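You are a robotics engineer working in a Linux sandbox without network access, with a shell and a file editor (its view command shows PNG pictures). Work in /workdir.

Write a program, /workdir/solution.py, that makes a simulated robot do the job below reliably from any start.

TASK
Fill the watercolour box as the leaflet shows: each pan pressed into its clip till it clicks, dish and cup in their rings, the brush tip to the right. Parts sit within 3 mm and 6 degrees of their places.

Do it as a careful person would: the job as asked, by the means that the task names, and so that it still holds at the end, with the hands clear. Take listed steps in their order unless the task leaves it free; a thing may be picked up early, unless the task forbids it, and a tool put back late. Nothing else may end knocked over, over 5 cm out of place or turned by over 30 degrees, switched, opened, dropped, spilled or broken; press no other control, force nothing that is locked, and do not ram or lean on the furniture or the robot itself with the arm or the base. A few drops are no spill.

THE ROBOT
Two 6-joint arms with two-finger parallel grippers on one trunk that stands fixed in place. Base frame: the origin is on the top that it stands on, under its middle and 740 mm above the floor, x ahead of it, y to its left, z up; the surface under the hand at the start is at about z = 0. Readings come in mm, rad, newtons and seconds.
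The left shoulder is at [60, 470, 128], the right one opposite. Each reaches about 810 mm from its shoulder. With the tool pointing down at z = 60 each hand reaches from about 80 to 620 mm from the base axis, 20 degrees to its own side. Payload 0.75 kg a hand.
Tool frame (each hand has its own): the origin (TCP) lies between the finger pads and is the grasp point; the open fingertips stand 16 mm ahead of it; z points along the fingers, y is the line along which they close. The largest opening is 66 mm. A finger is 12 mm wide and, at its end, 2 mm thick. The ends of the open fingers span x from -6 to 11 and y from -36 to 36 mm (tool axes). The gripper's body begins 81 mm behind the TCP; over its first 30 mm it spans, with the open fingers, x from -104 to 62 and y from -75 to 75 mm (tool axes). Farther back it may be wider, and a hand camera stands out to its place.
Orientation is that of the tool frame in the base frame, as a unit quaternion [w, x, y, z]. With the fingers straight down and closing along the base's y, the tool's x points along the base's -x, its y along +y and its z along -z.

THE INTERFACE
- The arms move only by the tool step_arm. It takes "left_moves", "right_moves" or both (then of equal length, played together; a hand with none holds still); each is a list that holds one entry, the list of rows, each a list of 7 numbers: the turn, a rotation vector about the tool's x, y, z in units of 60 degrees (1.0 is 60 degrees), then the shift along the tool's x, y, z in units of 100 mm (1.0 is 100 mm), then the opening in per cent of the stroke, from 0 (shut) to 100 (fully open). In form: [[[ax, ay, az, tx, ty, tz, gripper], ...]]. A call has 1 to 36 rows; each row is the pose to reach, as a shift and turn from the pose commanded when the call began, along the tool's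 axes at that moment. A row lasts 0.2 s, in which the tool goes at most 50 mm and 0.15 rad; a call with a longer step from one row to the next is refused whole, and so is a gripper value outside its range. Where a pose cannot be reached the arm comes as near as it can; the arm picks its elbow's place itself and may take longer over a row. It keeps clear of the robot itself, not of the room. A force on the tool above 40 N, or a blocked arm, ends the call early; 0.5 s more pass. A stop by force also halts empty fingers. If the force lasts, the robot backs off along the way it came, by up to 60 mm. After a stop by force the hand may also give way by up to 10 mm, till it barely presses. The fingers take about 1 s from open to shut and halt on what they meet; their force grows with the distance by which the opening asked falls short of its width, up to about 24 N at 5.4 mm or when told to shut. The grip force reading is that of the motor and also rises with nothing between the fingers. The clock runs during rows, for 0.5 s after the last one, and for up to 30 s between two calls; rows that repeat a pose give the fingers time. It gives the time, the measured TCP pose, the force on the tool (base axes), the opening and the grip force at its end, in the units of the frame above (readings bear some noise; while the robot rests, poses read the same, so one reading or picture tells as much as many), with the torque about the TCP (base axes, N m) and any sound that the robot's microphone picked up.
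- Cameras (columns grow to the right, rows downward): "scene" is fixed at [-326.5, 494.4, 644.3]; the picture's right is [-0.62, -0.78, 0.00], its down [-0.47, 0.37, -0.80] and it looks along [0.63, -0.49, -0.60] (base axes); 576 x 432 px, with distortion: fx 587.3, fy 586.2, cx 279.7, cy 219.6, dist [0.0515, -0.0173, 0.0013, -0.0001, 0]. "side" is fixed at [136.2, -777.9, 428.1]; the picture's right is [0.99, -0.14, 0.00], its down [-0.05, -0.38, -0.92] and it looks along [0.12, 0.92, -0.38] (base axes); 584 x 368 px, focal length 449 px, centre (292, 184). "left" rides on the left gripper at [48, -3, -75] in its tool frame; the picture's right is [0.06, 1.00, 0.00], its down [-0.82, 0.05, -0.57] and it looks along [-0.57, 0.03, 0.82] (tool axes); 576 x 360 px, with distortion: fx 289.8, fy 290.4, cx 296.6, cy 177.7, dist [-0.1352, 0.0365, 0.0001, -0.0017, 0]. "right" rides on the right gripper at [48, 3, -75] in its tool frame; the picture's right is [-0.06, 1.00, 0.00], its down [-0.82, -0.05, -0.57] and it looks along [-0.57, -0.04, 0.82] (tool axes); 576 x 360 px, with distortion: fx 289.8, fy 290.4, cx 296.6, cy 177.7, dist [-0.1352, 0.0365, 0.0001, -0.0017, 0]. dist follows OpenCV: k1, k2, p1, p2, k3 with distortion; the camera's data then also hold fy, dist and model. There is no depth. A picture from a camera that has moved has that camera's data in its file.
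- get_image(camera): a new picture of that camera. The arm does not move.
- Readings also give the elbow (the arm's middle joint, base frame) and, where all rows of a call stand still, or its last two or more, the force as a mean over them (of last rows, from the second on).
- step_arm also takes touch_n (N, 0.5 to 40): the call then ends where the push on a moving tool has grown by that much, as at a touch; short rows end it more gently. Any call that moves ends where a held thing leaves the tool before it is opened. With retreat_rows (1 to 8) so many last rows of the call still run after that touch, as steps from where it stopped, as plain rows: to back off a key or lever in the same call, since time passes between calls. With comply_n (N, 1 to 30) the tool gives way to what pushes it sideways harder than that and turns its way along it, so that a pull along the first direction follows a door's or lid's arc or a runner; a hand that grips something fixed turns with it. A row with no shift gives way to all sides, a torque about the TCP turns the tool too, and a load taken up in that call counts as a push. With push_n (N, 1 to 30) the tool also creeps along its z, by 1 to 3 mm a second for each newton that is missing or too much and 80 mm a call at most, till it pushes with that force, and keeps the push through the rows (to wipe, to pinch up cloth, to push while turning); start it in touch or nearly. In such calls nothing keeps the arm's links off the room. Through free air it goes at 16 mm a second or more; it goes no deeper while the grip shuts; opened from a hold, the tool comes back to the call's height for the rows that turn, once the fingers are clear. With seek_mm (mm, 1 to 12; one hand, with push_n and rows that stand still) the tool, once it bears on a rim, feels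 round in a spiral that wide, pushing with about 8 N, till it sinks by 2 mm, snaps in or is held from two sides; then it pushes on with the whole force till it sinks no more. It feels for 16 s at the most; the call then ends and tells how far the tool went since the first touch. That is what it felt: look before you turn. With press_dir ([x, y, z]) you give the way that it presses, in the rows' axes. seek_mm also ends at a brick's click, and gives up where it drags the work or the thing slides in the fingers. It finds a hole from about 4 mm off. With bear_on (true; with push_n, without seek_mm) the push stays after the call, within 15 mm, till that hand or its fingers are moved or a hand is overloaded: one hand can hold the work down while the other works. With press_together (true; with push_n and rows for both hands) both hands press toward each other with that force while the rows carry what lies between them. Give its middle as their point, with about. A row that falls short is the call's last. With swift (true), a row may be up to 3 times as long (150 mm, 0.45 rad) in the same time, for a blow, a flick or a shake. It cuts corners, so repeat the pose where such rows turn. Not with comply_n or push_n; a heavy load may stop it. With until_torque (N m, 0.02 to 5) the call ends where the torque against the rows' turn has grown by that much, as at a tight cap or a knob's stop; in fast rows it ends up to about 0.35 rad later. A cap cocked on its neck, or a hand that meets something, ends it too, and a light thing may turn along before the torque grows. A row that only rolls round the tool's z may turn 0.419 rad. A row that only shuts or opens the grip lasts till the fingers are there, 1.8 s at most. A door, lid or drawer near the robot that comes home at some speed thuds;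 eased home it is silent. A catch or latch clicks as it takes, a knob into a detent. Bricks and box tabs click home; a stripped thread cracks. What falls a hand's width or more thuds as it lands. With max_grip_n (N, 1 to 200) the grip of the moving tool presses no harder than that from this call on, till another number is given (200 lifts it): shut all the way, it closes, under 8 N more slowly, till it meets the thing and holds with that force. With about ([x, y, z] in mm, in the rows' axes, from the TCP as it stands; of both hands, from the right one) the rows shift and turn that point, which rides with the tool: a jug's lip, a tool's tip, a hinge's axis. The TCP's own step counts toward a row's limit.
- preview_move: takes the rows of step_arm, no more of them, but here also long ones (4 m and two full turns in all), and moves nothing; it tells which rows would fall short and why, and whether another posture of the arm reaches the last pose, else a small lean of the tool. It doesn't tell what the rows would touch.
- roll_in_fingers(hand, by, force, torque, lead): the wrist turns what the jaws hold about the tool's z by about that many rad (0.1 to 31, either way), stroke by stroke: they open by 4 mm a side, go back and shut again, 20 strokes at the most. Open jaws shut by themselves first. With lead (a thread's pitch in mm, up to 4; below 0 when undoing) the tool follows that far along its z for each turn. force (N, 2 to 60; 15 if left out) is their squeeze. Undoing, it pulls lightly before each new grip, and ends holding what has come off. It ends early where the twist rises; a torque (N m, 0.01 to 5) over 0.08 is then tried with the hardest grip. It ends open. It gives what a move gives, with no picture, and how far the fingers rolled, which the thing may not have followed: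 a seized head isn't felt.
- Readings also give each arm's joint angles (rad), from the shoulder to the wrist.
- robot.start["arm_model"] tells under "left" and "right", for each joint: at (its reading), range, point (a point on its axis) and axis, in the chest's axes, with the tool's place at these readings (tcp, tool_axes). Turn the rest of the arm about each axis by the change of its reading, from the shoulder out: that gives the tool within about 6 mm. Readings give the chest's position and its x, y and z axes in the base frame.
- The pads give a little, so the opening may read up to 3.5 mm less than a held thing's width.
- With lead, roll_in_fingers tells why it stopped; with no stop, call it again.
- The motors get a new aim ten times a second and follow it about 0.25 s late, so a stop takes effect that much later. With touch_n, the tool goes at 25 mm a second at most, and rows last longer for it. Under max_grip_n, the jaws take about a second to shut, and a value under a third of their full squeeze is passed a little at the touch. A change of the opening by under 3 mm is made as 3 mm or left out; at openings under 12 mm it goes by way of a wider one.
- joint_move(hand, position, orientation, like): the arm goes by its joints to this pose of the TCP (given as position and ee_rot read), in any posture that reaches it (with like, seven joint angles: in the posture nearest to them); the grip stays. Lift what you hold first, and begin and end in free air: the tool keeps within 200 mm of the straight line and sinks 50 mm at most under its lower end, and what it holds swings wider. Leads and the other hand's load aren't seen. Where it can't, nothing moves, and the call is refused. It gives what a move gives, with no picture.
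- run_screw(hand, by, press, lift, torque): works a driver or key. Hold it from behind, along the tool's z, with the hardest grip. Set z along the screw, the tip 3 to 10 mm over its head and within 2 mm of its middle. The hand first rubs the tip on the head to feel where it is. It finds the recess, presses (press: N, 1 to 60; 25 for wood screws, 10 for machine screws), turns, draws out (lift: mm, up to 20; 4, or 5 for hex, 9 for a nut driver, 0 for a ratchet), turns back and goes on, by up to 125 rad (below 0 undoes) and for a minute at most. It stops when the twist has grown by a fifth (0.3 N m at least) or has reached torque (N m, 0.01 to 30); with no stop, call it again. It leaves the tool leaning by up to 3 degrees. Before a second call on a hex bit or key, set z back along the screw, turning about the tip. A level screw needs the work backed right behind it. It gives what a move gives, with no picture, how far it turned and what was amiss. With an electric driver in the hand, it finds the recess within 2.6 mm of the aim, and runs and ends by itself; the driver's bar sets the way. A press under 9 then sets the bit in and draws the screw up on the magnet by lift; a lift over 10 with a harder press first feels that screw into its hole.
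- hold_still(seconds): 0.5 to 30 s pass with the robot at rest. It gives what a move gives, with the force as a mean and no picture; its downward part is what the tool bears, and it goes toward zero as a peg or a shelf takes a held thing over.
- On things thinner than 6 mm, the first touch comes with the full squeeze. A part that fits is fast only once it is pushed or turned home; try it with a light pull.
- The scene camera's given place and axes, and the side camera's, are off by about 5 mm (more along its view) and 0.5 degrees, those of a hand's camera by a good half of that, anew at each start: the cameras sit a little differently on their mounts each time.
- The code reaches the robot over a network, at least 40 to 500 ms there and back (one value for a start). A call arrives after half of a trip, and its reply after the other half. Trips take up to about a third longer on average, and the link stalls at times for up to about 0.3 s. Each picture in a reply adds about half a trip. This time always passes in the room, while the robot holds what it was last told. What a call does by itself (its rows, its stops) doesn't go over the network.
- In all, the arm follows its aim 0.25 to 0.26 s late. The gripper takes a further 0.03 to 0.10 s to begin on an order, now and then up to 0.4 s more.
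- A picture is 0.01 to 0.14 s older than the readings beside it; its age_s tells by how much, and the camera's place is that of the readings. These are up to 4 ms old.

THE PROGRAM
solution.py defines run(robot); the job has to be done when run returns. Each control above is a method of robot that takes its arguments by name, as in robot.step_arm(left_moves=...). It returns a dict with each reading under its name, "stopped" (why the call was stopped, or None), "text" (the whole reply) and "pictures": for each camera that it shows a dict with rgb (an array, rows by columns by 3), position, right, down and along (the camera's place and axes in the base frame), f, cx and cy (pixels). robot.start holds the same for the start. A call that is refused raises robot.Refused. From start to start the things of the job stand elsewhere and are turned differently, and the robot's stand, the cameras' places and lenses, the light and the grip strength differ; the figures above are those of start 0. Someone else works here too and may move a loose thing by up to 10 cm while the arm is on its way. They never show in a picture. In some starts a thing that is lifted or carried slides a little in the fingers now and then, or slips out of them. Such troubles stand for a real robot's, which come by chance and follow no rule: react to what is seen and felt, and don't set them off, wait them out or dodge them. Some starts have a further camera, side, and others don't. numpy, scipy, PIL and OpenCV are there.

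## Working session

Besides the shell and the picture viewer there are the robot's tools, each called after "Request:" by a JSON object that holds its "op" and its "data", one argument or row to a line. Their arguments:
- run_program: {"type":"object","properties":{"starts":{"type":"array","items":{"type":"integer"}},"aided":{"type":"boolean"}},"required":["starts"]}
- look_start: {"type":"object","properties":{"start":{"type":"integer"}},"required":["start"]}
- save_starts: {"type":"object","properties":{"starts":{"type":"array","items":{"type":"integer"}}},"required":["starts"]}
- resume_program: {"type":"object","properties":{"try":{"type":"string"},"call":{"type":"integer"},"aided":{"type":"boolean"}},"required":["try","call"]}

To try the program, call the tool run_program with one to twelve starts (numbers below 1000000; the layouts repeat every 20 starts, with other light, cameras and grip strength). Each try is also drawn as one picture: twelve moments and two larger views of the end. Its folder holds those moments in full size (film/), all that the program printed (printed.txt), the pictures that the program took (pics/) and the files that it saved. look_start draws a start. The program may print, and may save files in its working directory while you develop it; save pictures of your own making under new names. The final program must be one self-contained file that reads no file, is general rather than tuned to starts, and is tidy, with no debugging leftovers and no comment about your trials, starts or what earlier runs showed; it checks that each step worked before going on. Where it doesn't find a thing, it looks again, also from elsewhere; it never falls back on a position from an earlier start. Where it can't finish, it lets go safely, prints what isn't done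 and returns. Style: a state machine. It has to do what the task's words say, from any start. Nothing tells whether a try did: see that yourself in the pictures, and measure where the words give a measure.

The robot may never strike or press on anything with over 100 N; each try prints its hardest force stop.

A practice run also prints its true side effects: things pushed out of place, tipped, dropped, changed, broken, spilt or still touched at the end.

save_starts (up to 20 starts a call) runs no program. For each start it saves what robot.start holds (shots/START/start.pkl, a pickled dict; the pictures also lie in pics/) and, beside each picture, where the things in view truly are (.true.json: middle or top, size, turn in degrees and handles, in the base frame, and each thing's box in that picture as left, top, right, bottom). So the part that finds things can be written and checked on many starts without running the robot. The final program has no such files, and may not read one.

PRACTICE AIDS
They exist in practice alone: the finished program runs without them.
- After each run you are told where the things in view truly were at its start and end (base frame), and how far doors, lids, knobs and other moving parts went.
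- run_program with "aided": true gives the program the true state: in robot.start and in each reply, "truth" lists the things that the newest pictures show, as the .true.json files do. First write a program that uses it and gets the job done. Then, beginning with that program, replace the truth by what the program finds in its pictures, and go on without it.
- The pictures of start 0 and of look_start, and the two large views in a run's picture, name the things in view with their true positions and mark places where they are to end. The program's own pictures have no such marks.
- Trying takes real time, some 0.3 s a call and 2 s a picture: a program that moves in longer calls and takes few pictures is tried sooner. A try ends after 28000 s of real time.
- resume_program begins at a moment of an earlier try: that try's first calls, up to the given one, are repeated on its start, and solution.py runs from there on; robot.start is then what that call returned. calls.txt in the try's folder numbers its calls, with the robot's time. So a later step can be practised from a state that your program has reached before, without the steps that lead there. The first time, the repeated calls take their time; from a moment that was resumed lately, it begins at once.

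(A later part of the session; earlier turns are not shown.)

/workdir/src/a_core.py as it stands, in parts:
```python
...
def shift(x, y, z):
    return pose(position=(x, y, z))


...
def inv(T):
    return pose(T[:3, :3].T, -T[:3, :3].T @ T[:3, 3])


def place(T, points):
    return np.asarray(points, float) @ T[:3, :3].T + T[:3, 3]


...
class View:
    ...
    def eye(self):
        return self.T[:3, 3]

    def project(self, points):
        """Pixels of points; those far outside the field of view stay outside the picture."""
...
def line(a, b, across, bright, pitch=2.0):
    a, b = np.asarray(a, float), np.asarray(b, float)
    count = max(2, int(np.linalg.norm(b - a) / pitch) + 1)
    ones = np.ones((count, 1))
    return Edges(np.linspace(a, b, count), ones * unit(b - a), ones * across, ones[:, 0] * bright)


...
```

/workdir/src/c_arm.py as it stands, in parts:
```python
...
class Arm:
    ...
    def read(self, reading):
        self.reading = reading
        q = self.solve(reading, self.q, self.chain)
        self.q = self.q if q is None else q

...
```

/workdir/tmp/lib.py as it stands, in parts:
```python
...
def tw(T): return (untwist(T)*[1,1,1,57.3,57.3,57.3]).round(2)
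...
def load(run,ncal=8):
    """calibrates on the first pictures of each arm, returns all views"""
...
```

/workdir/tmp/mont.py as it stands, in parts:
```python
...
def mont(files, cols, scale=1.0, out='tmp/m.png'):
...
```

```bash
cd /workdir && cat build.sh dev/hook.py dev/fake.py dev/e4.py dev/e6.py tmp/lib.py tmp/mont.py tmp/crop.py
```

```text
#!/bin/bash
# build.sh main.py [run ncalls]
cd /workdir; cat src/a_core.py src/b_models.py src/c_arm.py $1 dev/hook.py > solution.py
if [ -n "$2" ]; then echo "RESUME=('$2',$3)" >> solution.py; fi
python3 -c "import solution"


# ---- development harness (not part of the final program)
import pickle as _pickle, traceback as _tb, time as _time
_LOG=[]; _DBG=[]; _STATE={}
np.set_printoptions(suppress=True,linewidth=220,precision=2)
def tw(T): return (untwist(T)*[1,1,1,57.3,57.3,57.3]).round(2)
def note(*a):
    s=f"[{len(_LOG)} t={_STATE.get('clock',0)}] "+' '.join(str(round(x,2)) if isinstance(x,float) else str(x) for x in a); _DBG.append(s)
    if _STATE.get('echo'): print(s)
class _Logged:
    def __init__(s,robot):
        s._r=robot; s.start=robot.start; s.Refused=robot.Refused; s.old=[]; s.true={}
        if RESUME:
            s.start,old=_pickle.load(open(f'/workdir/runs/{RESUME[0]}/log.pkl','rb')); s.old=old[:RESUME[1]]
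        _STATE['start']=s.start
    def track(s,name,kw,r):
        if isinstance(r,tuple): return
        for side in('left','right'):
            if name=='joint_move' and kw['hand']==side: s.true[side]=pose(from_quaternion(kw['orientation']),kw['position'])
            if name=='step_arm' and side+'_moves' in kw and side in s.true:
                x=np.array(kw[side+'_moves'][0][-1]); s.true[side]=s.true[side]@twist(np.r_[x[3:6]*100,x[:3]*60*DEG])
                if r['stopped']: s.true[side]=pose(from_quaternion(r[side+'_ee_rot']),r[side+'_position'])
    def fix(s,name,kw):
        for side in list(s.true):
            if name=='joint_move' and kw['hand']==side: del s.true[side]
            elif name=='step_arm' and side+'_moves' in kw:
                D=inv(s.true.pop(side))@_ARMS[side].command; rows=[]
                for x in np.array(kw[side+'_moves'][0]):
                    y=untwist(D@twist(np.r_[x[3:6]*100,x[:3]*60*DEG])); rows.append([float(v) for v in(*(y[3:]/(60*DEG)),*(y[:3]/100),x[6])])
                kw[side+'_moves']=[rows]; note('resumed',side,tw(D))
    def __getattr__(s,name):
        def call(**kw):
            try:
                if s.old:
                    n,kw,r=s.old.pop(0); assert n==name,('replay diverged',len(_LOG),n,name); s.track(n,kw,r)
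                    if isinstance(r,tuple): raise s._r.Refused(r[1])
                else:
                    s.fix(name,kw); r=getattr(s._r,name)(**kw)
            except s._r.Refused as e:
                _LOG.append((name,kw,('refused',str(e)))); note('REFUSED',name,e); raise
            _LOG.append((name,kw,r)); _STATE['clock']=r.get('clock',_STATE.get('clock')); 
            if 'truth' in r and r['truth']: _STATE['truth']=r['truth']
            for l in r['text'].split('\n'):
                if l and not l.startswith(('left','right','chest','clock')) and name!='get_image' and name!='preview_move': note('  text:',l[:200])
            return r
        return call
_run=run; _ARMS={}; _init=Arm.__init__
def _reg(s,robot,side): _init(s,robot,side); _ARMS[side]=s
Arm.__init__=_reg
RESUME=None
def run(robot):
    try: _run(_Logged(robot))
    except Exception:
        note(_tb.format_exc()); print(_tb.format_exc()[-900:])
    finally:
        if not _STATE.get('replay'):
            _pickle.dump((_STATE['start'],_LOG),open('log.pkl','wb')); open('dbg.txt','w').write('\n'.join(_DBG)+'\n')
import pickle,numpy as np
class Replay:
    class Refused(Exception): pass
    class End(BaseException): pass
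    def __init__(s,run):
        s.start,s.log=pickle.load(open(f'runs/{run}/log.pkl','rb')); s.i=0
    def __getattr__(s,name):
        def call(**kw):
            if s.i>=len(s.log): raise s.End('end of log')
            n,k,r=s.log[s.i]; s.i+=1
            if n!=name: raise s.End(f'diverged at {s.i}: {name} vs {n}')
            if isinstance(r,tuple): raise s.Refused(r[1])
            return r
        return call

CAL=[((0,100),-90,25,300),((0,30),-90,15,200),((0,60),-160,0,200),((0,50),0,0,190),((0,60),45,-20,220),((0,40),90,-20,170),((20,-10),90,-25,150)]
def run(robot):
    arms=[Arm(robot,'left'),Arm(robot,'right')]; C=Calibration(arms); L,R=arms
    for a in arms: note(a.find_fingers(robot.start['pictures'][a.side]),a.mount[:3,3]); a.resume()
    park=lambda a:downward((250,420*(1 if a is L else -1),200))
    def go(a,T,**k):
        a.move(T,**k); note(a.side,'miss',a.miss(T),(a.q-a.solve(T))*1e3)
    go(L,park(L))
    first=True
    for a,s in((R,-1),(L,1)):
        go(a,a.aimed((250,-40+20*s,16),-70*s*DEG,12*DEG,340)); v=a.look()
        g,f=C.search(a,v) if first else (None,C.track(a,v)); first=False
        note('first',f.score,f.count,tw(f.T)); C.update(a,f)
        for (dx,dy),yaw,lean,d in CAL:
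            T=a.aimed(place(C.box,(dx,dy*s,16)),yaw*s*DEG,lean*DEG,d)
            if a.room(T)<.05: note('skip',yaw); continue
            go(a,T); f=C.track(a,a.look()); note('cal',f.score,f.count,tw(inv(a.tip)@f.T@inv(C.box)@a.tip))
            if C.sure(f): C.update(a,f)
        a.move(shift(0,0,80)@a.tip)
        for x,lean in((90,-15),(200,-15),(310,-5),(420,8)) if s>0 else ((170,-15),(290,-5),(410,8)):
            go(a,a.aimed((x,230 if s>0 else -300,16),0,lean*DEG,275)); a.look(); note('survey')
        note('slack',a.slack.T*1e3,'err',a.errors[6:18]*57)
        T=TRUTH(robot)
        for t in T:
            if (t['name']=='paint pan')!=(s>0) or not any(k in t['name'] for k in('pan','dish','cup','brush')): continue
            c=np.array(t['centre'],float)
            odd=t['tilt']>8 or c[2]<15 or 'pan' not in t['name']
            if not odd and abs(t['yaw'])%3: continue
            for k,(dyaw,lean,d) in enumerate(((0,-20,135),(90,10,150))[:1+odd]):
                best=max((a.aimed(c,(t['yaw']+dyaw+h)*DEG,lean*DEG,d) for h in(0,180)),key=lambda P:min(a.room(P),.2)-.01*max(0,place(P,(-104,0,-97))[0]-C.box[0,3]-170))
                if a.room(best)<.03: note('noreach',c); continue
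                up=lambda P:shift(0,0,max(0,90-P[2,3]))@P
                a.move(up(a.tip),up(best),best); a.look(); note('close',t['name'],c,a.miss(best))
        a.move(shift(0,0,80)@a.tip,park(a))
    robot.get_image(camera='scene')
    print('ok',tw(C.box))
def TRUTH(robot):
    out=[]
    for r in [robot.start]+[e[2] for e in _LOG]:
        tr=r.get('truth') or []
        for t in tr:
            if not any(t['centre']==o['centre'] and t['name']==o['name'] for o in out): out.append(t)
    return out

CAL=[((0,100),-90,25,300),((0,30),-90,15,200),((0,60),-160,0,200),((0,50),0,0,190),((0,60),45,-20,220),((0,40),90,-20,170),((20,-10),90,-25,150)]
def TRUTH(robot):
    out=[]
    for r in [robot.start]+[e[2] for e in _LOG]:
        for t in r.get('truth') or []:
            if not any(t['centre']==o['centre'] and t['name']==o['name'] for o in out): out.append(t)
    return out
def near_truth(c):
    return [(t['name'][:9],t['centre'],t['yaw'],t['tilt']) for t in _STATE.get('truth',[]) if np.hypot(*(np.array(t['centre'][:2])-c[:2]))<14 or 'paint box' in t['name']]
def run(robot):
    arms=[Arm(robot,'left'),Arm(robot,'right')]; C=Calibration(arms); a,R=arms
    for x in arms: x.find_fingers(robot.start['pictures'][x.side]); x.resume()
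    R.move(downward((250,-420,200)))
    a.move(a.aimed((250,-20,16),-70*DEG,12*DEG,340)); g,f=C.search(a,a.look()); C.update(a,f)
    for (dx,dy),yaw,lean,d in CAL:
        T=a.aimed(place(C.box,(dx,dy,16)),yaw*DEG,lean*DEG,d)
        if a.room(T)<.05: continue
        a.move(T); f=C.track(a,a.look()); C.update(a,f)
    pans=[t for t in TRUTH(robot) if t['name']=='paint pan' and t['tilt']<3 and t['centre'][2]==18 and t['centre'][0]<C.box[0,3]+110]
    box=C.box; LEAN=-20*DEG; seated=[]
    up=lambda P,z:shift(0,0,max(0,z-P[2,3]))@P
    def reach(T,tol=.7,n=4,**k):
        for i in range(n):
            a.move(T,**k); m=a.miss(T); note('   reach',m)
            if np.hypot(*m[:2])<tol and abs(m[2])<1.5*tol: break
    for i,(t,off) in enumerate(zip(pans,[(0,0)]*5)):
      try:
        note('=== pan',i,off)
        T=shift(*t['centre'])@turn(Z,(t['yaw']+90)*DEG)
        grasp=lambda T,h:T@downward((0,0,2.5),(90+h)*DEG,LEAN)
        h=max((0,180),key=lambda h:min(a.room(grasp(T,h)),.3)+1e-3*a.room(grasp(T,h)))
        a.opening=44; hov=shift(0,0,32)@grasp(T,h); a.move(up(a.tip,70),up(hov,70),hov); v=a.look()
        n=np.arange(-12,12.1,1.5); T=sweep(v,pan_edges,T,grid(n,n,[-4,0,4],[0],[0],[-.06,0,.06]),2)
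        f=fit(v,pan_edges,T,spread(4,(1,1,5))); note('pan',tw(f.T),f.score,t['centre'])
        G=grasp(f.T,h); a.move(shift(0,0,12)@G); reach(G,1.0,pace=6)
        hand=inv(a.tip)@f.T
        a.grip(0); note('grip',a.width,a.reply['left_grip_force'],a.force)
        hand[1,3]=0; v=a.look(); f=fit(v,pan_edges,a.tip@hand,spread(1.5,2)); note('hand',tw(inv(hand)@inv(a.tip)@f.T),f.score); hand=inv(a.tip)@f.T
        a.move(shift(0,0,12)@a.tip,pace=8)
        slot=shift(ROWS[i%2],COLUMNS[i//2+(i>3)],FLOOR+6)@turn(Z,h*DEG)
        goal=lambda dz,o=(0,0):box@shift(*o,dz)@slot@inv(hand)
        a.move(up(a.tip,60),goal(40),goal(28))
        def see(cov):
            nonlocal box,hand
            v=a.look(); f=fit(v,pan_edges,a.tip@hand,spread(.5,1)); 
            m=v.covering([place(f.T,CORNERS*PAN)]+[place(box@s,CORNERS*PAN) for s in seated],4)
            b=fit(v,box_edges,box,cov,mask=m); 
            note('see hand',tw(inv(hand)@inv(a.tip)@f.T),round(f.score,2),'box',tw(inv(box@slot)@b.T@slot),round(b.score,2),b.count)
            hand=inv(a.tip)@f.T; box=b.T; e=tw(inv(box@slot@turn(Z,-h*DEG))@f.T@turn(Z,-h*DEG)); note('  pan in slot',e,'F',a.force); return e
        see(spread(2,.7))
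        reach(goal(7,off),.5,3,pace=10); see(spread(.7,.3)); reach(goal(6.5,off),.35,5); see(spread(.4,.2))
        a.move(goal(0,off),pace=2,hold=1); e=see(spread(.7,.4))
        if i%2==0:
          for F in(5,12,20,28):
            a.press(place(a.tip@hand,(0,0,-6)),-F*Z,2); note('press',F); see(spread(.7,.4))
          a.move(a.tip)
        a.grip(40); a.move(shift(0,0,14)@a.tip,pace=10); seated.append(slot)
        def after():
            nonlocal box
            v=a.look(); b=fit(v,box_edges,box,spread(2,.7),mask=v.covering([place(box@s,CORNERS*PAN) for s in seated],4)); note('box',tw(inv(box@slot)@b.T@slot),round(b.score,2),b.count); box=b.T
            f=fit(v,pan_edges,box@slot,spread(2,4)); note('after',tw(inv(box@slot@turn(Z,-h*DEG))@f.T@turn(Z,-h*DEG)),f.score,near_truth((box@slot)[:3,3]),a.force,tw(inv(box@slot@turn(Z,-h*DEG))@a.tip)[:3])
        after()
        a.grip(14 if i<3 else 0); P=lambda dz:box@slot@turn(Z,-h*DEG)@downward((0,0,6+dz),90*DEG,LEAN)@shift(5,0,0)
        reach(P(4),1,2,pace=6); a.move(P(-1),pace=3); note('touch',a.force)
        for F in(5,12,20,28,34):
            a.press(place(a.tip,(-5,0,0)),-F*Z,2); note('tip press',F,a.force,tw(inv(P(0))@a.tip))
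        a.move(P(30),pace=10); a.grip(44); after()
      except Trouble as e:
        note('TROUBLE',e); a.opening=44; a.play([shift(0,0,50)@a.command]); a.resume()
    a.move(shift(0,0,80)@a.tip); a.look()
    print('ok')
import sys,pickle,time,json; sys.path[:0]=['dev','tmp','src']
exec(''.join(open(f'src/{f}.py').read() for f in('a_core','b_models','c_arm')))
from mont import mont
np.set_printoptions(suppress=True,linewidth=200,precision=2)
def tw(T): return (untwist(T)*[1,1,1,57.3,57.3,57.3]).round(2)
class Rb: pass
def load(run,ncal=8):
    """calibrates on the first pictures of each arm, returns all views"""
    st,log=pickle.load(open(f'runs/{run}/log.pkl','rb')); r=Rb(); r.start=st
    arms={s:Arm(r,s) for s in('left','right')}; C=Calibration(list(arms.values())); seen={'left':0,'right':0}; first=True; V=[]; truth=[]
    for a in arms.values(): a.find_fingers(st['pictures'][a.side])
    for ps in(0,1):
      for i,(n,kw,rep) in enumerate(log):
        if isinstance(rep,tuple) or n=='preview_move': continue
        for t in rep.get('truth') or []:
            if not any(t['centre']==o['centre'] for o in truth): truth.append(t)
        if n!='get_image':
            for a in arms.values(): a.take(rep)
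        elif kw['camera'] in arms:
            a=arms[kw['camera']]; r.get_image=lambda camera:rep
            if ps==0:
                if seen[a.side]>=ncal: continue
                v=a.look(); seen[a.side]+=1; f=C.search(a,v)[1] if first else C.track(a,v); first=False
                if C.sure(f): C.update(a,f)
            else:
                v=a.look(); v.i=i+1; v.side=a.side; v.tip=a.tip; v.raw=a.picture['rgb']; v.width=a.width; V.append(v)
    return C,arms,V,truth
def draw(v,items,crop=None,s=1):
    x0,y0,x1,y1=crop or (0,0,576,360); im=cv2.resize(np.ascontiguousarray(v.raw[y0:y1,x0:x1,::-1]),None,fx=s,fy=s,interpolation=cv2.INTER_CUBIC)
    for model,T in items:
        for u in v.project(place(T,model(place(inv(T),v.eye)).points)):
            x,y=np.rint((u-[x0,y0]+.5)*s-.5).astype(int)
            if 0<=x<im.shape[1]-1 and 0<=y<im.shape[0]-1: im[y:y+1+(s>2),x:x+1+(s>2)]=(255,0,255)
    return im
import cv2, numpy as np, sys
def mont(files, cols, scale=1.0, out='tmp/m.png'):
    ims=[cv2.imread(f) if isinstance(f,str) else f for f in files]
    ims=[i for i in ims if i is not None]
    ims=[cv2.resize(i,None,fx=scale,fy=scale,interpolation=cv2.INTER_CUBIC if scale>1 else cv2.INTER_AREA) for i in ims]
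    h=max(i.shape[0] for i in ims); w=max(i.shape[1] for i in ims)
    rows=(len(ims)+cols-1)//cols
    M=np.zeros((rows*h,cols*w,3),np.uint8)
    for k,i in enumerate(ims):
        M[k//cols*h:k//cols*h+i.shape[0], k%cols*w:k%cols*w+i.shape[1]]=i
    cv2.imwrite(out,M)
if __name__=='__main__':
    mont(sys.argv[4:],int(sys.argv[2]),float(sys.argv[3]),sys.argv[1])
import cv2,sys,numpy as np
def crop(f,x0,y0,x1,y1,s,grid=10,gamma=1.0):
    im=cv2.imread(f) if isinstance(f,str) else f
    c=cv2.resize(im[y0:y1,x0:x1],None,fx=s,fy=s,interpolation=cv2.INTER_CUBIC)
    if gamma!=1: c=(255*(c/255.)**gamma).astype(np.uint8)
    if grid:
        for x in range(-(-x0//grid)*grid,x1,grid):
            X=int((x-x0+.5)*s); cv2.line(c,(X,0),(X,8),(0,255,0),1)
            if x%(2*grid)==0: cv2.putText(c,str(x),(X-12,22),0,.45,(0,255,0),1)
        for y in range(-(-y0//grid)*grid,y1,grid):
            Y=int((y-y0+.5)*s); cv2.line(c,(0,Y),(8,Y),(0,255,0),1)
            if y%(2*grid)==0: cv2.putText(c,str(y),(10,Y+5),0,.45,(0,255,0),1)
    return c
if __name__=='__main__':
    a=sys.argv
    cv2.imwrite(a[1],crop(a[2],*map(int,a[3:8]),gamma=float(a[8]) if len(a)>8 else 1))
```

```bash
cd /workdir && ls runs/ && ls runs/006_start13 runs/006_start13/pics | head -80 && cat shots/0/pics/000_scene.true.json | python3 -c "
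import json,sys
d=json.load(sys.stdin)
for t in d['things']: print({k:v for k,v in t.items() if k!='box'})
print([k for k in d])"
```

```text
002_start11
003_start11
004_start0
004_start12
004_start4
004_start5
005_start11
006_start13
007_start0
008_start0
runs/006_start13:
calls.txt
dbg.txt
film
film.png
log.pkl
pics
printed.txt
solution.py

runs/006_start13/pics:
000_left.json
000_left.png
000_right.json
000_right.png
000_scene.json
000_scene.png
000_side.json
000_side.png
006_right.json
006_right.png
008_right.json
008_right.png
011_right.json
011_right.png
013_right.json
013_right.png
017_right.json
017_right.png
020_right.json
020_right.png
022_right.json
022_right.png
025_right.json
025_right.png
029_right.json
029_right.png
031_right.json
031_right.png
033_right.json
033_right.png
037_right.json
037_right.png
043_right.json
043_right.png
047_right.json
047_right.png
050_right.json
050_right.png
053_right.json
053_right.png
055_right.json
055_right.png
060_left.json
060_left.png
062_left.json
062_left.png
065_left.json
065_left.png
067_left.json
067_left.png
071_left.json
071_left.png
073_left.json
073_left.png
076_left.json
076_left.png
078_left.json
078_left.png
082_left.json
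082_left.png
084_left.json
084_left.png
086_left.json
086_left.png
088_left.json
088_left.png
092_left.json
092_left.png
094_left.json
{'name': 'porcelain mixing dish', 'centre': [367.0, -177.0, 20.0], 'size': [49.0, 49.0, 16.0], 'yaw': -154.0, 'tilt': 0, 'foot_top_z': [12.0, 28.0]}
{'name': 'copper water cup', 'centre': [396.0, -259.0, 29.0], 'size': [33.0, 33.0, 34.0], 'yaw': -153.0, 'tilt': 0, 'foot_top_z': [12.0, 46.0]}
{'name': 'pocket brush', 'centre': [226.0, -246.0, 23.0], 'size': [153.0, 10.0, 10.0], 'yaw': -90.0, 'tilt': 5, 'foot_top_z': [18.0, 28.0]}
{'name': 'paint pan', 'centre': [323.0, 222.0, 18.0], 'size': [19.0, 30.0, 12.0], 'yaw': 162.0, 'tilt': 0, 'foot_top_z': [12.0, 24.0]}
{'name': 'paint pan', 'centre': [254.0, 241.0, 18.0], 'size': [19.0, 30.0, 12.0], 'yaw': 98.0, 'tilt': 0, 'foot_top_z': [12.0, 24.0]}
{'name': 'paint pan', 'centre': [427.0, 192.0, 18.0], 'size': [19.0, 30.0, 12.0], 'yaw': -177.0, 'tilt': 0, 'foot_top_z': [12.0, 24.0]}
{'name': 'paint pan', 'centre': [191.0, 162.0, 18.0], 'size': [19.0, 30.0, 12.0], 'yaw': -88.0, 'tilt': 0, 'foot_top_z': [12.0, 24.0]}
{'name': 'paint pan', 'centre': [381.0, 291.0, 18.0], 'size': [19.0, 30.0, 12.0], 'yaw': 77.0, 'tilt': 0, 'foot_top_z': [12.0, 24.0]}
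{'name': 'paint pan', 'centre': [375.0, 211.0, 18.0], 'size': [19.0, 30.0, 12.0], 'yaw': -91.0, 'tilt': 0, 'foot_top_z': [12.0, 24.0]}
{'name': 'paint pan', 'centre': [182.0, 316.0, 18.0], 'size': [19.0, 30.0, 12.0], 'yaw': -74.0, 'tilt': 0, 'foot_top_z': [12.0, 24.0]}
{'name': 'paint pan', 'centre': [305.0, 263.0, 18.0], 'size': [19.0, 30.0, 12.0], 'yaw': -93.0, 'tilt': 0, 'foot_top_z': [12.0, 24.0]}
{'name': 'paint pan', 'centre': [189.0, 225.0, 18.0], 'size': [19.0, 30.0, 12.0], 'yaw': -20.0, 'tilt': 0, 'foot_top_z': [12.0, 24.0]}
{'name': 'paint pan', 'centre': [270.0, 150.0, 18.0], 'size': [19.0, 30.0, 12.0], 'yaw': -79.0, 'tilt': 0, 'foot_top_z': [12.0, 24.0]}
{'name': 'enamel paint box', 'centre': [295.0, 10.0, 20.0], 'size': [216.0, 156.0, 16.0], 'yaw': -90.0, 'tilt': 0, 'foot_top_z': [12.0, 29.0]}
{'name': 'watercolour ware board', 'centre': [320.0, 10.0, 12.0], 'size': [700.0, 280.0, 24.0], 'yaw': -90.0, 'tilt': 0, 'foot_top_z': [0.0, 25.0]}
{'name': 'watercolour box leaflet', 'centre': [590.0, 62.0, 133.0], 'size': [420.0, 193.0, 265.0], 'yaw': -86.0, 'tilt': 0, 'foot_top_z': [0.0, 265.0]}
['time_s', 'things']
```

View /workdir/start0/pics/000_scene.png

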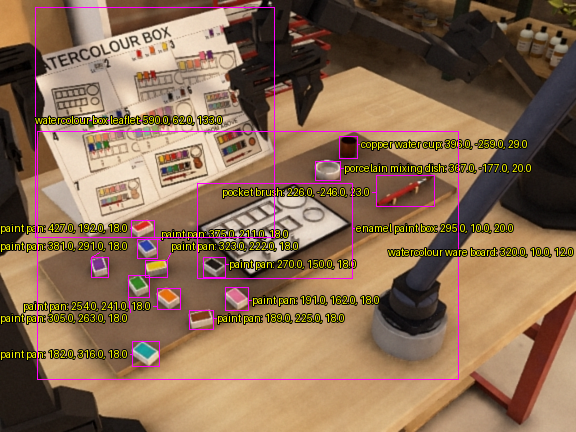

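```bash
cd /workdir && grep -n "survey\|close" runs/006_start13/dbg.txt | cut -c1-150; python3 tmp/mont.py tmp/m.png 2 1.0 runs/006_start13/pics/{082,084,086,088}_left.png runs/006_start13/pics/{029,031,033}_right.png
```

```text
21:[23 t=40.5] survey
23:[25 t=42.4] survey
25:[27 t=44.3] survey
29:[30 t=51.4] close porcelain mixing dish [ 430. -157.   20.] [-1.63  0.93 -0.93]
30:[34 t=62.6] close porcelain mixing dish [ 430. -157.   20.] [-1.38 -0.6   0.06]
31:[37 t=71.7] close copper water cup [ 347. -279.   29.] [1.12 2.32 0.89]
32:[39 t=76.3] close copper water cup [ 347. -279.   29.] [-0.75 -0.06  1.38]
33:[41 t=81.7] close pocket brush [ 225. -297.   23.] [-0.87 -1.94  0.98]
34:[43 t=86.6] close pocket brush [ 225. -297.   23.] [0.06 0.42 0.45]
52:[64 t=126.0] survey
54:[66 t=128.2] survey
56:[68 t=130.1] survey
58:[70 t=132.0] survey
62:[73 t=139.3] close paint pan [126. 207.   6.] [-1.26 -0.24  1.99]
63:[75 t=144.3] close paint pan [126. 207.   6.] [-0.96 -0.5   0.32]
64:[77 t=149.6] close paint pan [153.  50.  10.] [ 1.2   1.56 -1.35]
65:[81 t=160.8] close paint pan [153.  50.  10.] [-1.88  0.81  0.23]
66:[84 t=168.8] close paint pan [174. 290.  14.] [ 1.22 -0.54  1.84]
67:[86 t=174.0] close paint pan [174. 290.  14.] [-1.63  1.14  0.71]
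68:[89 t=181.7] close paint pan [275. 109.  18.] [1.05 0.35 1.1 ]
```

View /workdir/tmp/m.png

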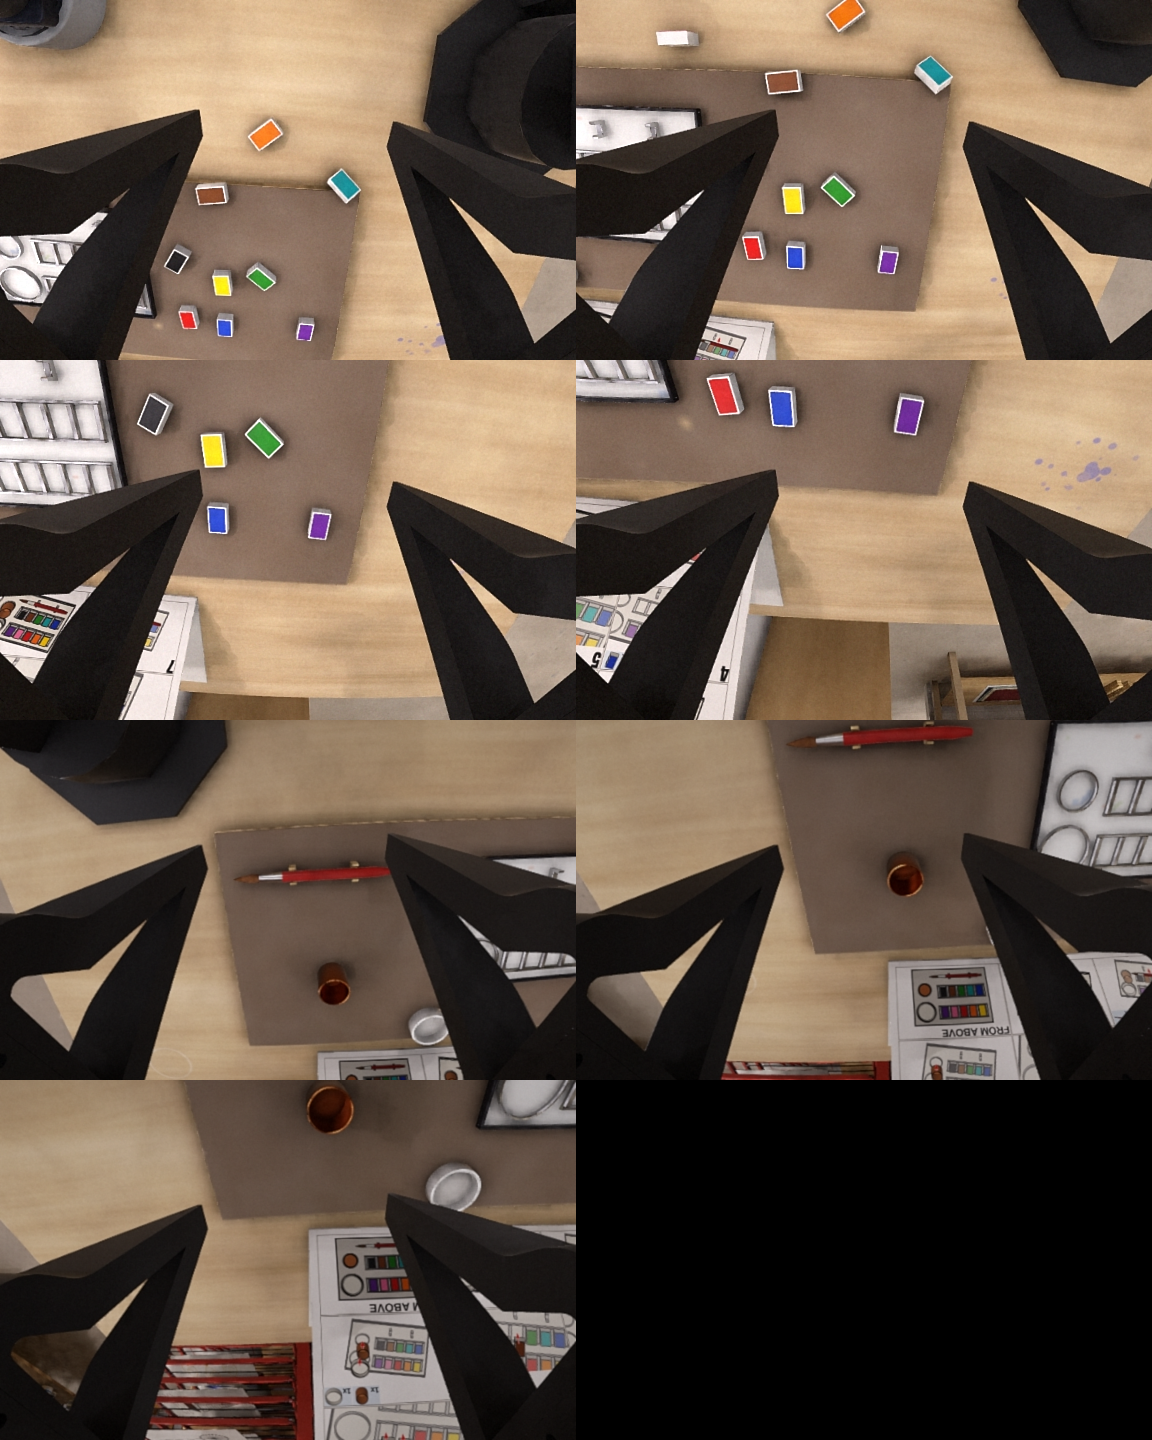

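```bash
cd /workdir && export OMP_NUM_THREADS=1 OPENBLAS_NUM_THREADS=1 && python3 -c "
import json
d=json.load(open('shots/0/pics/000_left.true.json'))
for t in d['things']: print(t)
"; ls shots/0/pics; python3 - <<'E'
import cv2,numpy as np
ims=[]
for s in range(20,60):
    im=cv2.imread(f'shots/{s}/pics/000_left.png'); im=cv2.resize(im,None,fx=.42,fy=.42,interpolation=cv2.INTER_AREA); cv2.putText(im,str(s),(3,14),0,.5,(0,0,255),1); ims.append(im)
import sys; sys.path.insert(0,'tmp')
from mont import mont
mont(ims,6)
E
```

```text
{'name': 'porcelain mixing dish', 'centre': [367.0, -177.0, 20.0], 'size': [49.0, 49.0, 16.0], 'yaw': -154.0, 'tilt': 0, 'foot_top_z': [12.0, 28.0]}
{'name': 'copper water cup', 'centre': [396.0, -259.0, 29.0], 'size': [33.0, 33.0, 34.0], 'yaw': -153.0, 'tilt': 0, 'foot_top_z': [12.0, 46.0]}
{'name': 'pocket brush', 'centre': [226.0, -246.0, 23.0], 'size': [153.0, 10.0, 10.0], 'yaw': -90.0, 'tilt': 5, 'foot_top_z': [18.0, 28.0]}
{'name': 'paint pan', 'centre': [323.0, 222.0, 18.0], 'size': [19.0, 30.0, 12.0], 'yaw': 162.0, 'tilt': 0, 'foot_top_z': [12.0, 24.0], 'box': [147, 11, 180, 40]}
{'name': 'paint pan', 'centre': [254.0, 241.0, 18.0], 'size': [19.0, 30.0, 12.0], 'yaw': 98.0, 'tilt': 0, 'foot_top_z': [12.0, 24.0]}
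{'name': 'paint pan', 'centre': [427.0, 192.0, 18.0], 'size': [19.0, 30.0, 12.0], 'yaw': -177.0, 'tilt': 0, 'foot_top_z': [12.0, 24.0], 'box': [142, 102, 170, 120]}
{'name': 'paint pan', 'centre': [191.0, 162.0, 18.0], 'size': [19.0, 30.0, 12.0], 'yaw': -88.0, 'tilt': 0, 'foot_top_z': [12.0, 24.0]}
{'name': 'paint pan', 'centre': [381.0, 291.0, 18.0], 'size': [19.0, 30.0, 12.0], 'yaw': 77.0, 'tilt': 0, 'foot_top_z': [12.0, 24.0], 'box': [216, 62, 238, 93]}
{'name': 'paint pan', 'centre': [375.0, 211.0, 18.0], 'size': [19.0, 30.0, 12.0], 'yaw': -91.0, 'tilt': 0, 'foot_top_z': [12.0, 24.0], 'box': [150, 56, 174, 85]}
{'name': 'paint pan', 'centre': [182.0, 316.0, 18.0], 'size': [19.0, 30.0, 12.0], 'yaw': -74.0, 'tilt': 0, 'foot_top_z': [12.0, 24.0]}
{'name': 'paint pan', 'centre': [305.0, 263.0, 18.0], 'size': [19.0, 30.0, 12.0], 'yaw': -93.0, 'tilt': 0, 'foot_top_z': [12.0, 24.0], 'box': [185, -9, 209, 24]}
{'name': 'paint pan', 'centre': [189.0, 225.0, 18.0], 'size': [19.0, 30.0, 12.0], 'yaw': -20.0, 'tilt': 0, 'foot_top_z': [12.0, 24.0]}
{'name': 'paint pan', 'centre': [270.0, 150.0, 18.0], 'size': [19.0, 30.0, 12.0], 'yaw': -79.0, 'tilt': 0, 'foot_top_z': [12.0, 24.0], 'box': [88, -12, 106, -8]}
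{'name': 'enamel paint box', 'centre': [295.0, 10.0, 20.0], 'size': [216.0, 156.0, 16.0], 'yaw': -90.0, 'tilt': 0, 'foot_top_z': [12.0, 29.0], 'box': [-3, -12, 102, 74]}
{'name': 'watercolour ware board', 'centre': [320.0, 10.0, 12.0], 'size': [700.0, 280.0, 24.0], 'yaw': -90.0, 'tilt': 0, 'foot_top_z': [0.0, 25.0], 'box': [-4, -20, 288, 142]}
{'name': 'watercolour box leaflet', 'centre': [590.0, 62.0, 133.0], 'size': [420.0, 193.0, 265.0], 'yaw': -86.0, 'tilt': 0, 'foot_top_z': [0.0, 265.0], 'box': [-4, 144, 240, 375]}
000_left.json
000_left.png
000_left.true.json
000_right.json
000_right.png
000_right.true.json
000_scene.json
000_scene.png
000_scene.true.json
000_side.json
000_side.png
000_side.true.json
```

View /workdir/tmp/m.png

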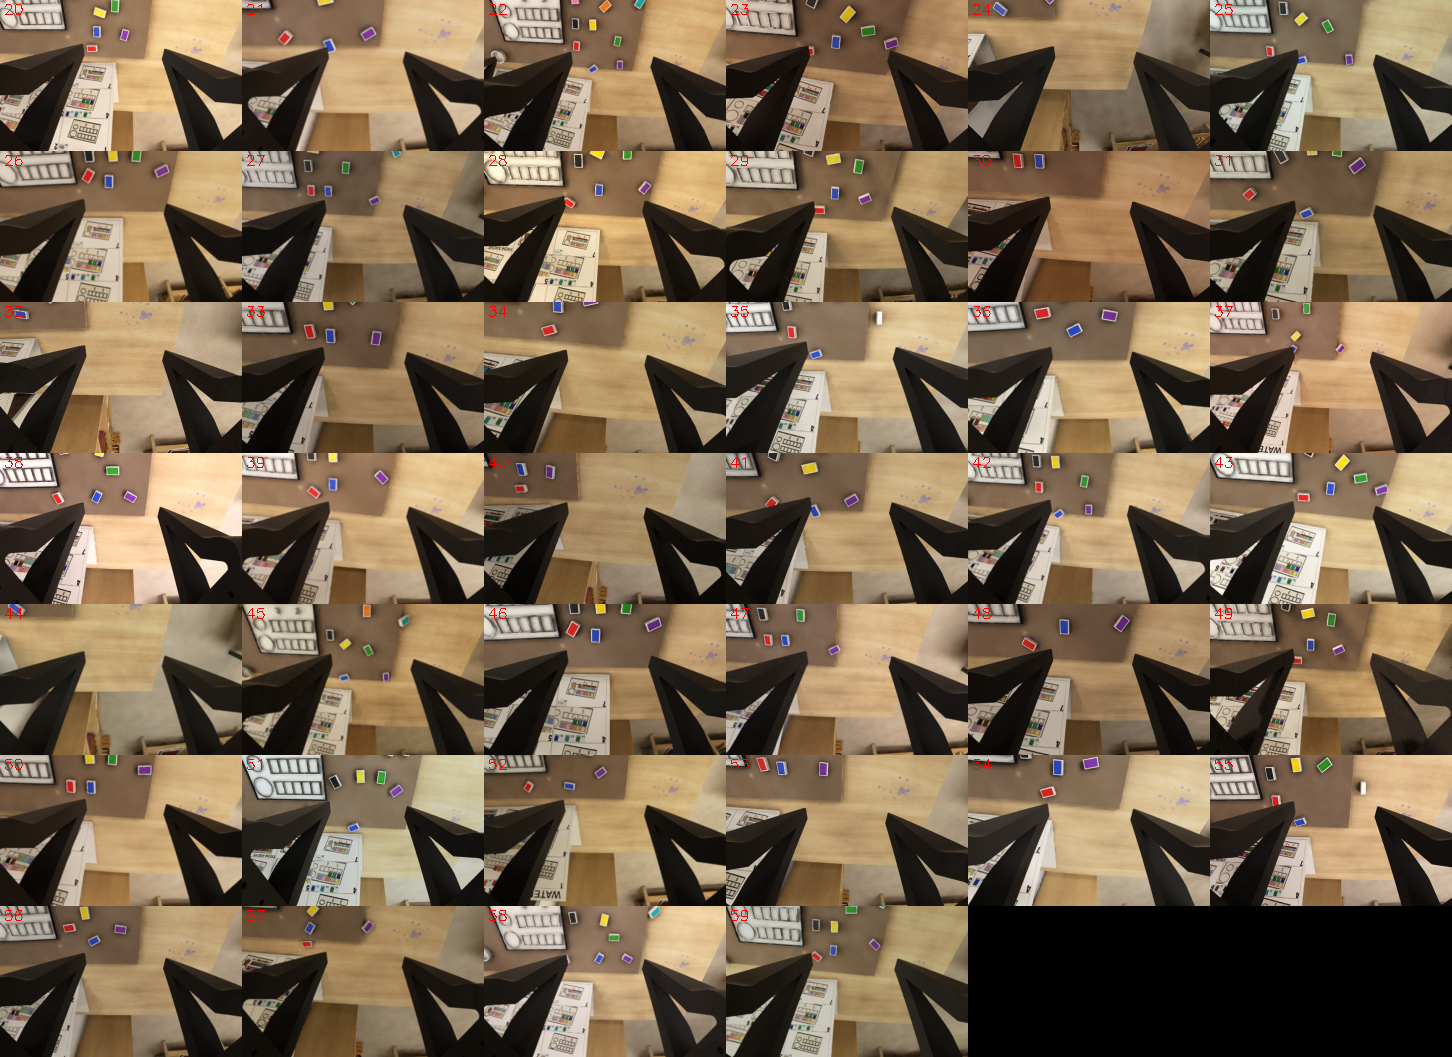

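```bash
cd /workdir && export OMP_NUM_THREADS=1 OPENBLAS_NUM_THREADS=1 && cat > tmp/col.py <<'E'
import json,cv2,numpy as np,os,pickle
np.set_printoptions(suppress=True,linewidth=200,precision=2)
out={}
for s in range(80):
  for cam in('scene','left','side'):
    f=f'shots/{s}/pics/000_{cam}'
    if not os.path.exists(f+'.png'): continue
    im=cv2.imread(f+'.png')[...,::-1]; ps=[t for t in json.load(open(f+'.true.json'))['things'] if t['name']=='paint pan']
    if len(ps)!=10: continue
    c=np.full((10,3),np.nan)
    for k,t in enumerate(ps):
        if 'box' not in t or t['tilt']>5: continue
        x0,y0,x1,y1=t['box']
        if x0<2 or y0<2 or x1>im.shape[1]-2 or y1>im.shape[0]-2: continue
        if cam=='side': continue
        x,y=int(round((x0+x1)/2)),int(round((y0+y1)/2-(.14*(y1-y0) if cam=='scene' else 0)))
        p=im[y-2:y+3,x-2:x+3].reshape(-1,3).astype(float)
        if p.std(0).max()<14 and (p.mean(0).max()>50 or k==9): c[k]=np.median(p,0)
    out[s,cam]=c
pickle.dump(out,open('tmp/cols.pkl','wb'))
for cam in('scene','left'):
    A=np.array([v for (s,c),v in out.items() if c==cam]); print(cam,A.shape,(~np.isnan(A[...,0])).sum(0))
    for k in range(10): print(k,np.nanpercentile(A[:,k],[2,50,98],axis=0).round().tolist())
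E
python3 tmp/col.py 2>&1 | grep -v Warn
```

```text
  return fnb._ureduce(a,
scene (80, 10, 3) [22 35 17 48 29 30 27 29 36 31]
0 [[196.0, 166.0, 2.0], [232.0, 204.0, 30.0], [255.0, 243.0, 75.0]]
1 [[207.0, 97.0, 10.0], [231.0, 119.0, 22.0], [255.0, 152.0, 51.0]]
2 [[148.0, 18.0, 12.0], [212.0, 35.0, 29.0], [234.0, 57.0, 52.0]]
3 [[194.0, 96.0, 120.0], [228.0, 126.0, 156.0], [254.0, 159.0, 192.0]]
4 [[75.0, 32.0, 92.0], [122.0, 54.0, 141.0], [156.0, 71.0, 178.0]]
5 [[34.0, 54.0, 134.0], [48.0, 71.0, 174.0], [66.0, 94.0, 214.0]]
6 [[23.0, 121.0, 113.0], [29.0, 160.0, 155.0], [45.0, 194.0, 189.0]]
7 [[39.0, 116.0, 27.0], [53.0, 137.0, 37.0], [69.0, 160.0, 56.0]]
8 [[97.0, 50.0, 18.0], [130.0, 66.0, 30.0], [161.0, 87.0, 49.0]]
9 [[23.0, 21.0, 16.0], [39.0, 35.0, 32.0], [56.0, 49.0, 45.0]]
left (80, 10, 3) [31  0 58  0 64 73  0 29  0 23]
0 [[207.0, 175.0, 8.0], [228.0, 208.0, 27.0], [255.0, 252.0, 105.0]]
1 [[nan, nan, nan], [nan, nan, nan], [nan, nan, nan]]
2 [[179.0, 24.0, 16.0], [210.0, 38.0, 32.0], [254.0, 58.0, 53.0]]
3 [[nan, nan, nan], [nan, nan, nan], [nan, nan, nan]]
4 [[95.0, 36.0, 114.0], [118.0, 50.0, 142.0], [158.0, 67.0, 194.0]]
5 [[38.0, 58.0, 139.0], [48.0, 72.0, 176.0], [86.0, 108.0, 235.0]]
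6 [[nan, nan, nan], [nan, nan, nan], [nan, nan, nan]]
7 [[41.0, 112.0, 29.0], [52.0, 143.0, 40.0], [93.0, 214.0, 78.0]]
8 [[nan, nan, nan], [nan, nan, nan], [nan, nan, nan]]
9 [[30.0, 27.0, 26.0], [46.0, 40.0, 37.0], [63.0, 54.0, 52.0]]
```

```bash
cd /workdir && python3 tmp/mont.py tmp/m.png 2 1.2 runs/006_start13/pics/{037,043,047,050,053,055}_right.png
```

```text
(no output)
```

View /workdir/tmp/m.png

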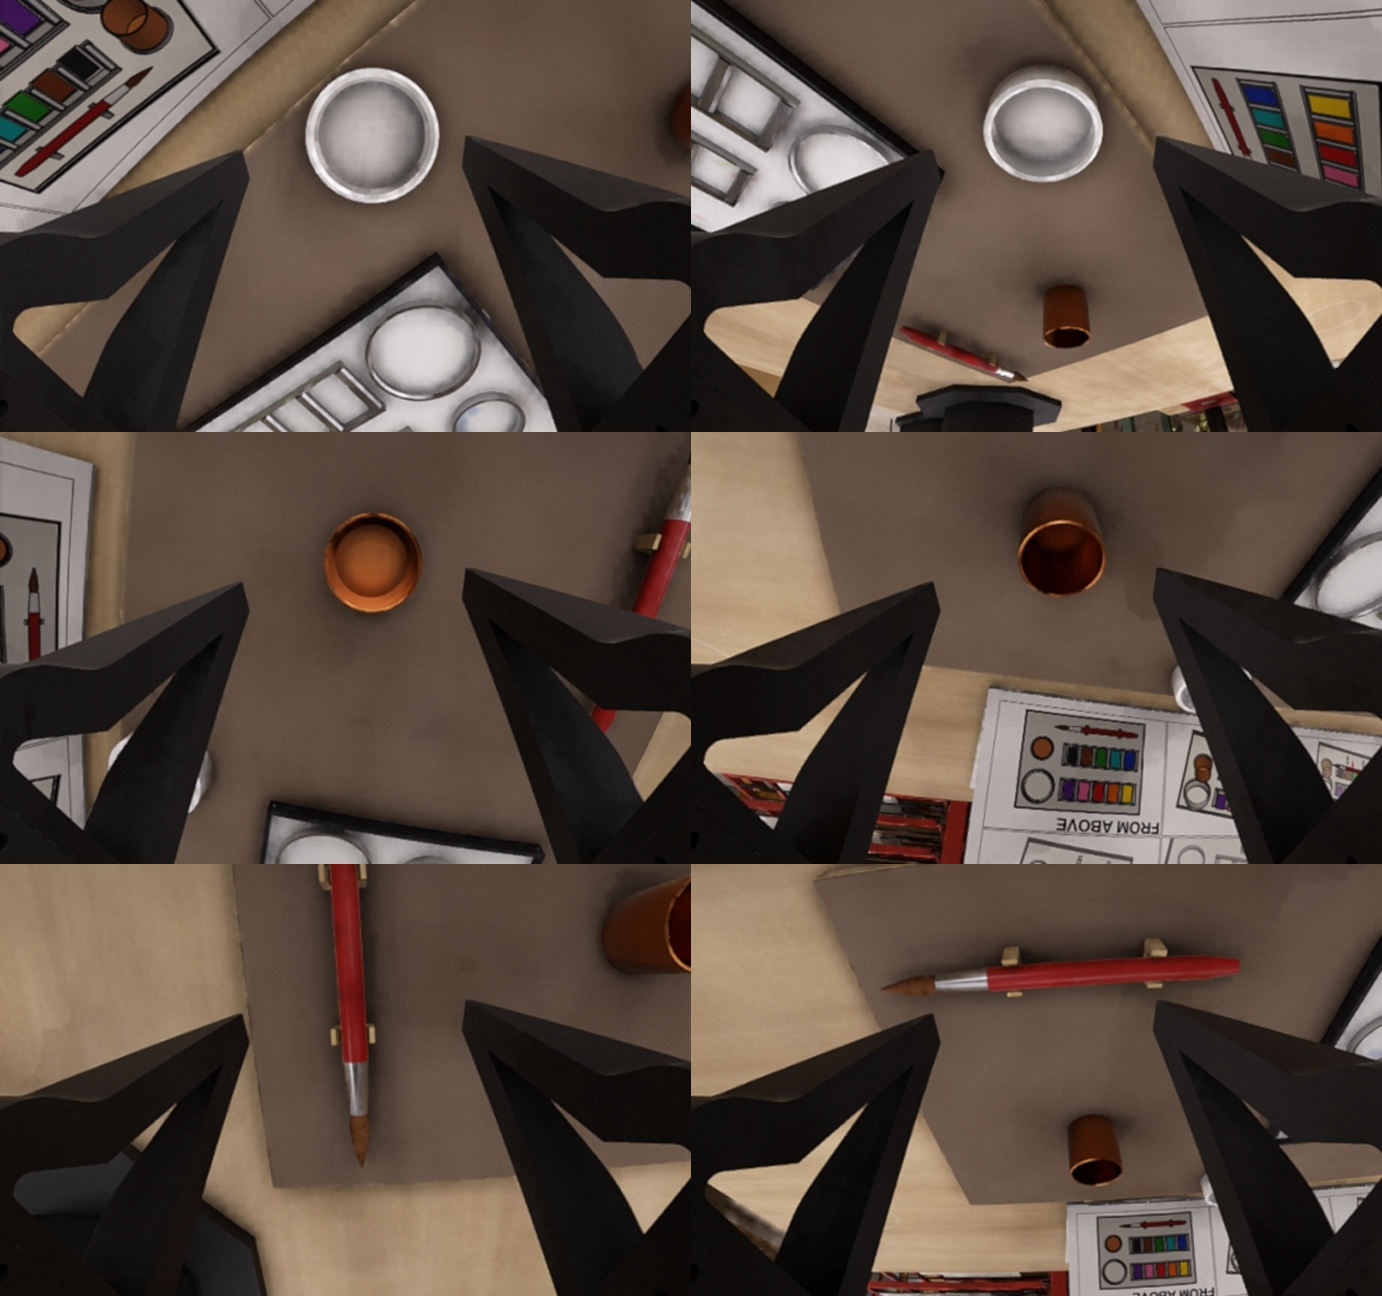

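```bash
cd /workdir && export OMP_NUM_THREADS=1 OPENBLAS_NUM_THREADS=1 && cat > tmp/g1.py <<'E'
exec(open('tmp/lib.py').read())
C,arms,V,truth=load('006_start13'); pickle.dump((C.box,[{k:x for k,x in v.__dict__.items()} for v in V],truth),open('tmp/v006.pkl','wb'))
print(tw(C.box)); print([(v.i,v.side,v.eye.round()) for v in V])
def ortho(v,T,xs,ys,s=6):
    gx=np.arange(xs[0],xs[1],1/s); gy=np.arange(ys[0],ys[1],1/s)
    P=np.stack(np.broadcast_arrays(gx[:,None],gy[None],0.),-1)
    im=cv2.remap(np.ascontiguousarray(v.raw[...,::-1]),v.project(place(T,P)).astype(np.float32),None,cv2.INTER_CUBIC)
    for y in range(int(np.ceil(ys[0]/10))*10,int(ys[1]),10): X_=int((y-ys[0])*s); cv2.line(im,(X_,0),(X_,7),(0,255,0)); cv2.putText(im,str(y),(X_-10,20),0,.4,(0,255,0))
    for x in range(int(np.ceil(xs[0]/5))*5,int(xs[1]),5): Y_=int((x-xs[0])*s); cv2.line(im,(0,Y_),(7,Y_),(0,255,0)); cv2.putText(im,str(x),(9,Y_+4),0,.4,(0,255,0))
    return im
br=[t for t in truth if 'brush' in t['name']][0]; print(br)
ims=[ortho(v,shift(*br['centre']),(-16,16),(-90,90),7) for v in V if v.i in(41,43)]
L=[v for v in V if v.side=='left'][:8]
for k in(1,3,5): ims.append(ortho(L[k+1],C.box@shift(0,0,30.5),(-76,-40),(-60,120),7)); print(place(inv(C.box),L[k+1].eye))
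mont(ims,1)
E
python3 tmp/g1.py
```

```text
[294.12 -42.36   0.     0.     0.    -0.42]
[(5, 'right', array([ 186., -236.,  305.])), (7, 'right', array([ 288., -353.,  231.])), (9, 'right', array([ 293., -187.,  177.])), (11, 'right', array([ 359., -127.,  205.])), (14, 'right', array([227., -91., 193.])), (16, 'right', array([ 295., -102.,  235.])), (18, 'right', array([295., -83., 188.])), (20, 'right', array([316., -45., 168.])), (23, 'right', array([ 146., -302.,  292.])), (25, 'right', array([ 222., -301.,  284.])), (27, 'right', array([ 283., -302.,  261.])), (30, 'right', array([ 434., -163.,  158.])), (34, 'right', array([ 479., -101.,  152.])), (37, 'right', array([ 347., -284.,  165.])), (39, 'right', array([ 277., -301.,  159.])), (41, 'right', array([ 228., -297.,  159.])), (43, 'right', array([ 152., -298.,  154.])), (46, 'left', array([188., 146., 300.])), (48, 'left', array([296., 271., 228.])), (50, 'left', array([295., 104., 178.])), (52, 'left', array([361.,  41., 206.])), (55, 'left', array([231.,   8., 190.])), (57, 'left', array([295.,  17., 235.])), (59, 'left', array([296.,  -1., 186.])), (61, 'left', array([315., -40., 170.])), (64, 'left', array([ 67., 233., 294.])), (66, 'left', array([178., 229., 292.])), (68, 'left', array([240., 229., 284.])), (70, 'left', array([293., 230., 261.])), (73, 'left', array([127., 207., 141.])), (75, 'left', array([ 80., 266., 137.])), (77, 'left', array([152.,  49., 148.])), (81, 'left', array([210.,  -0., 142.])), (84, 'left', array([173., 291., 149.])), (86, 'left', array([116., 244., 145.])), (89, 'left', array([274., 109., 154.]))]
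{'name': 'pocket brush', 'centre': [225.0, -297.0, 23.0], 'size': [153.0, 10.0, 10.0], 'yaw': -90.0, 'tilt': 5, 'foot_top_z': [18.0, 28.0]}
[  0.05 146.11 178.29]
[-63.33  49.8  189.91]
[  2.01  41.39 185.96]
```

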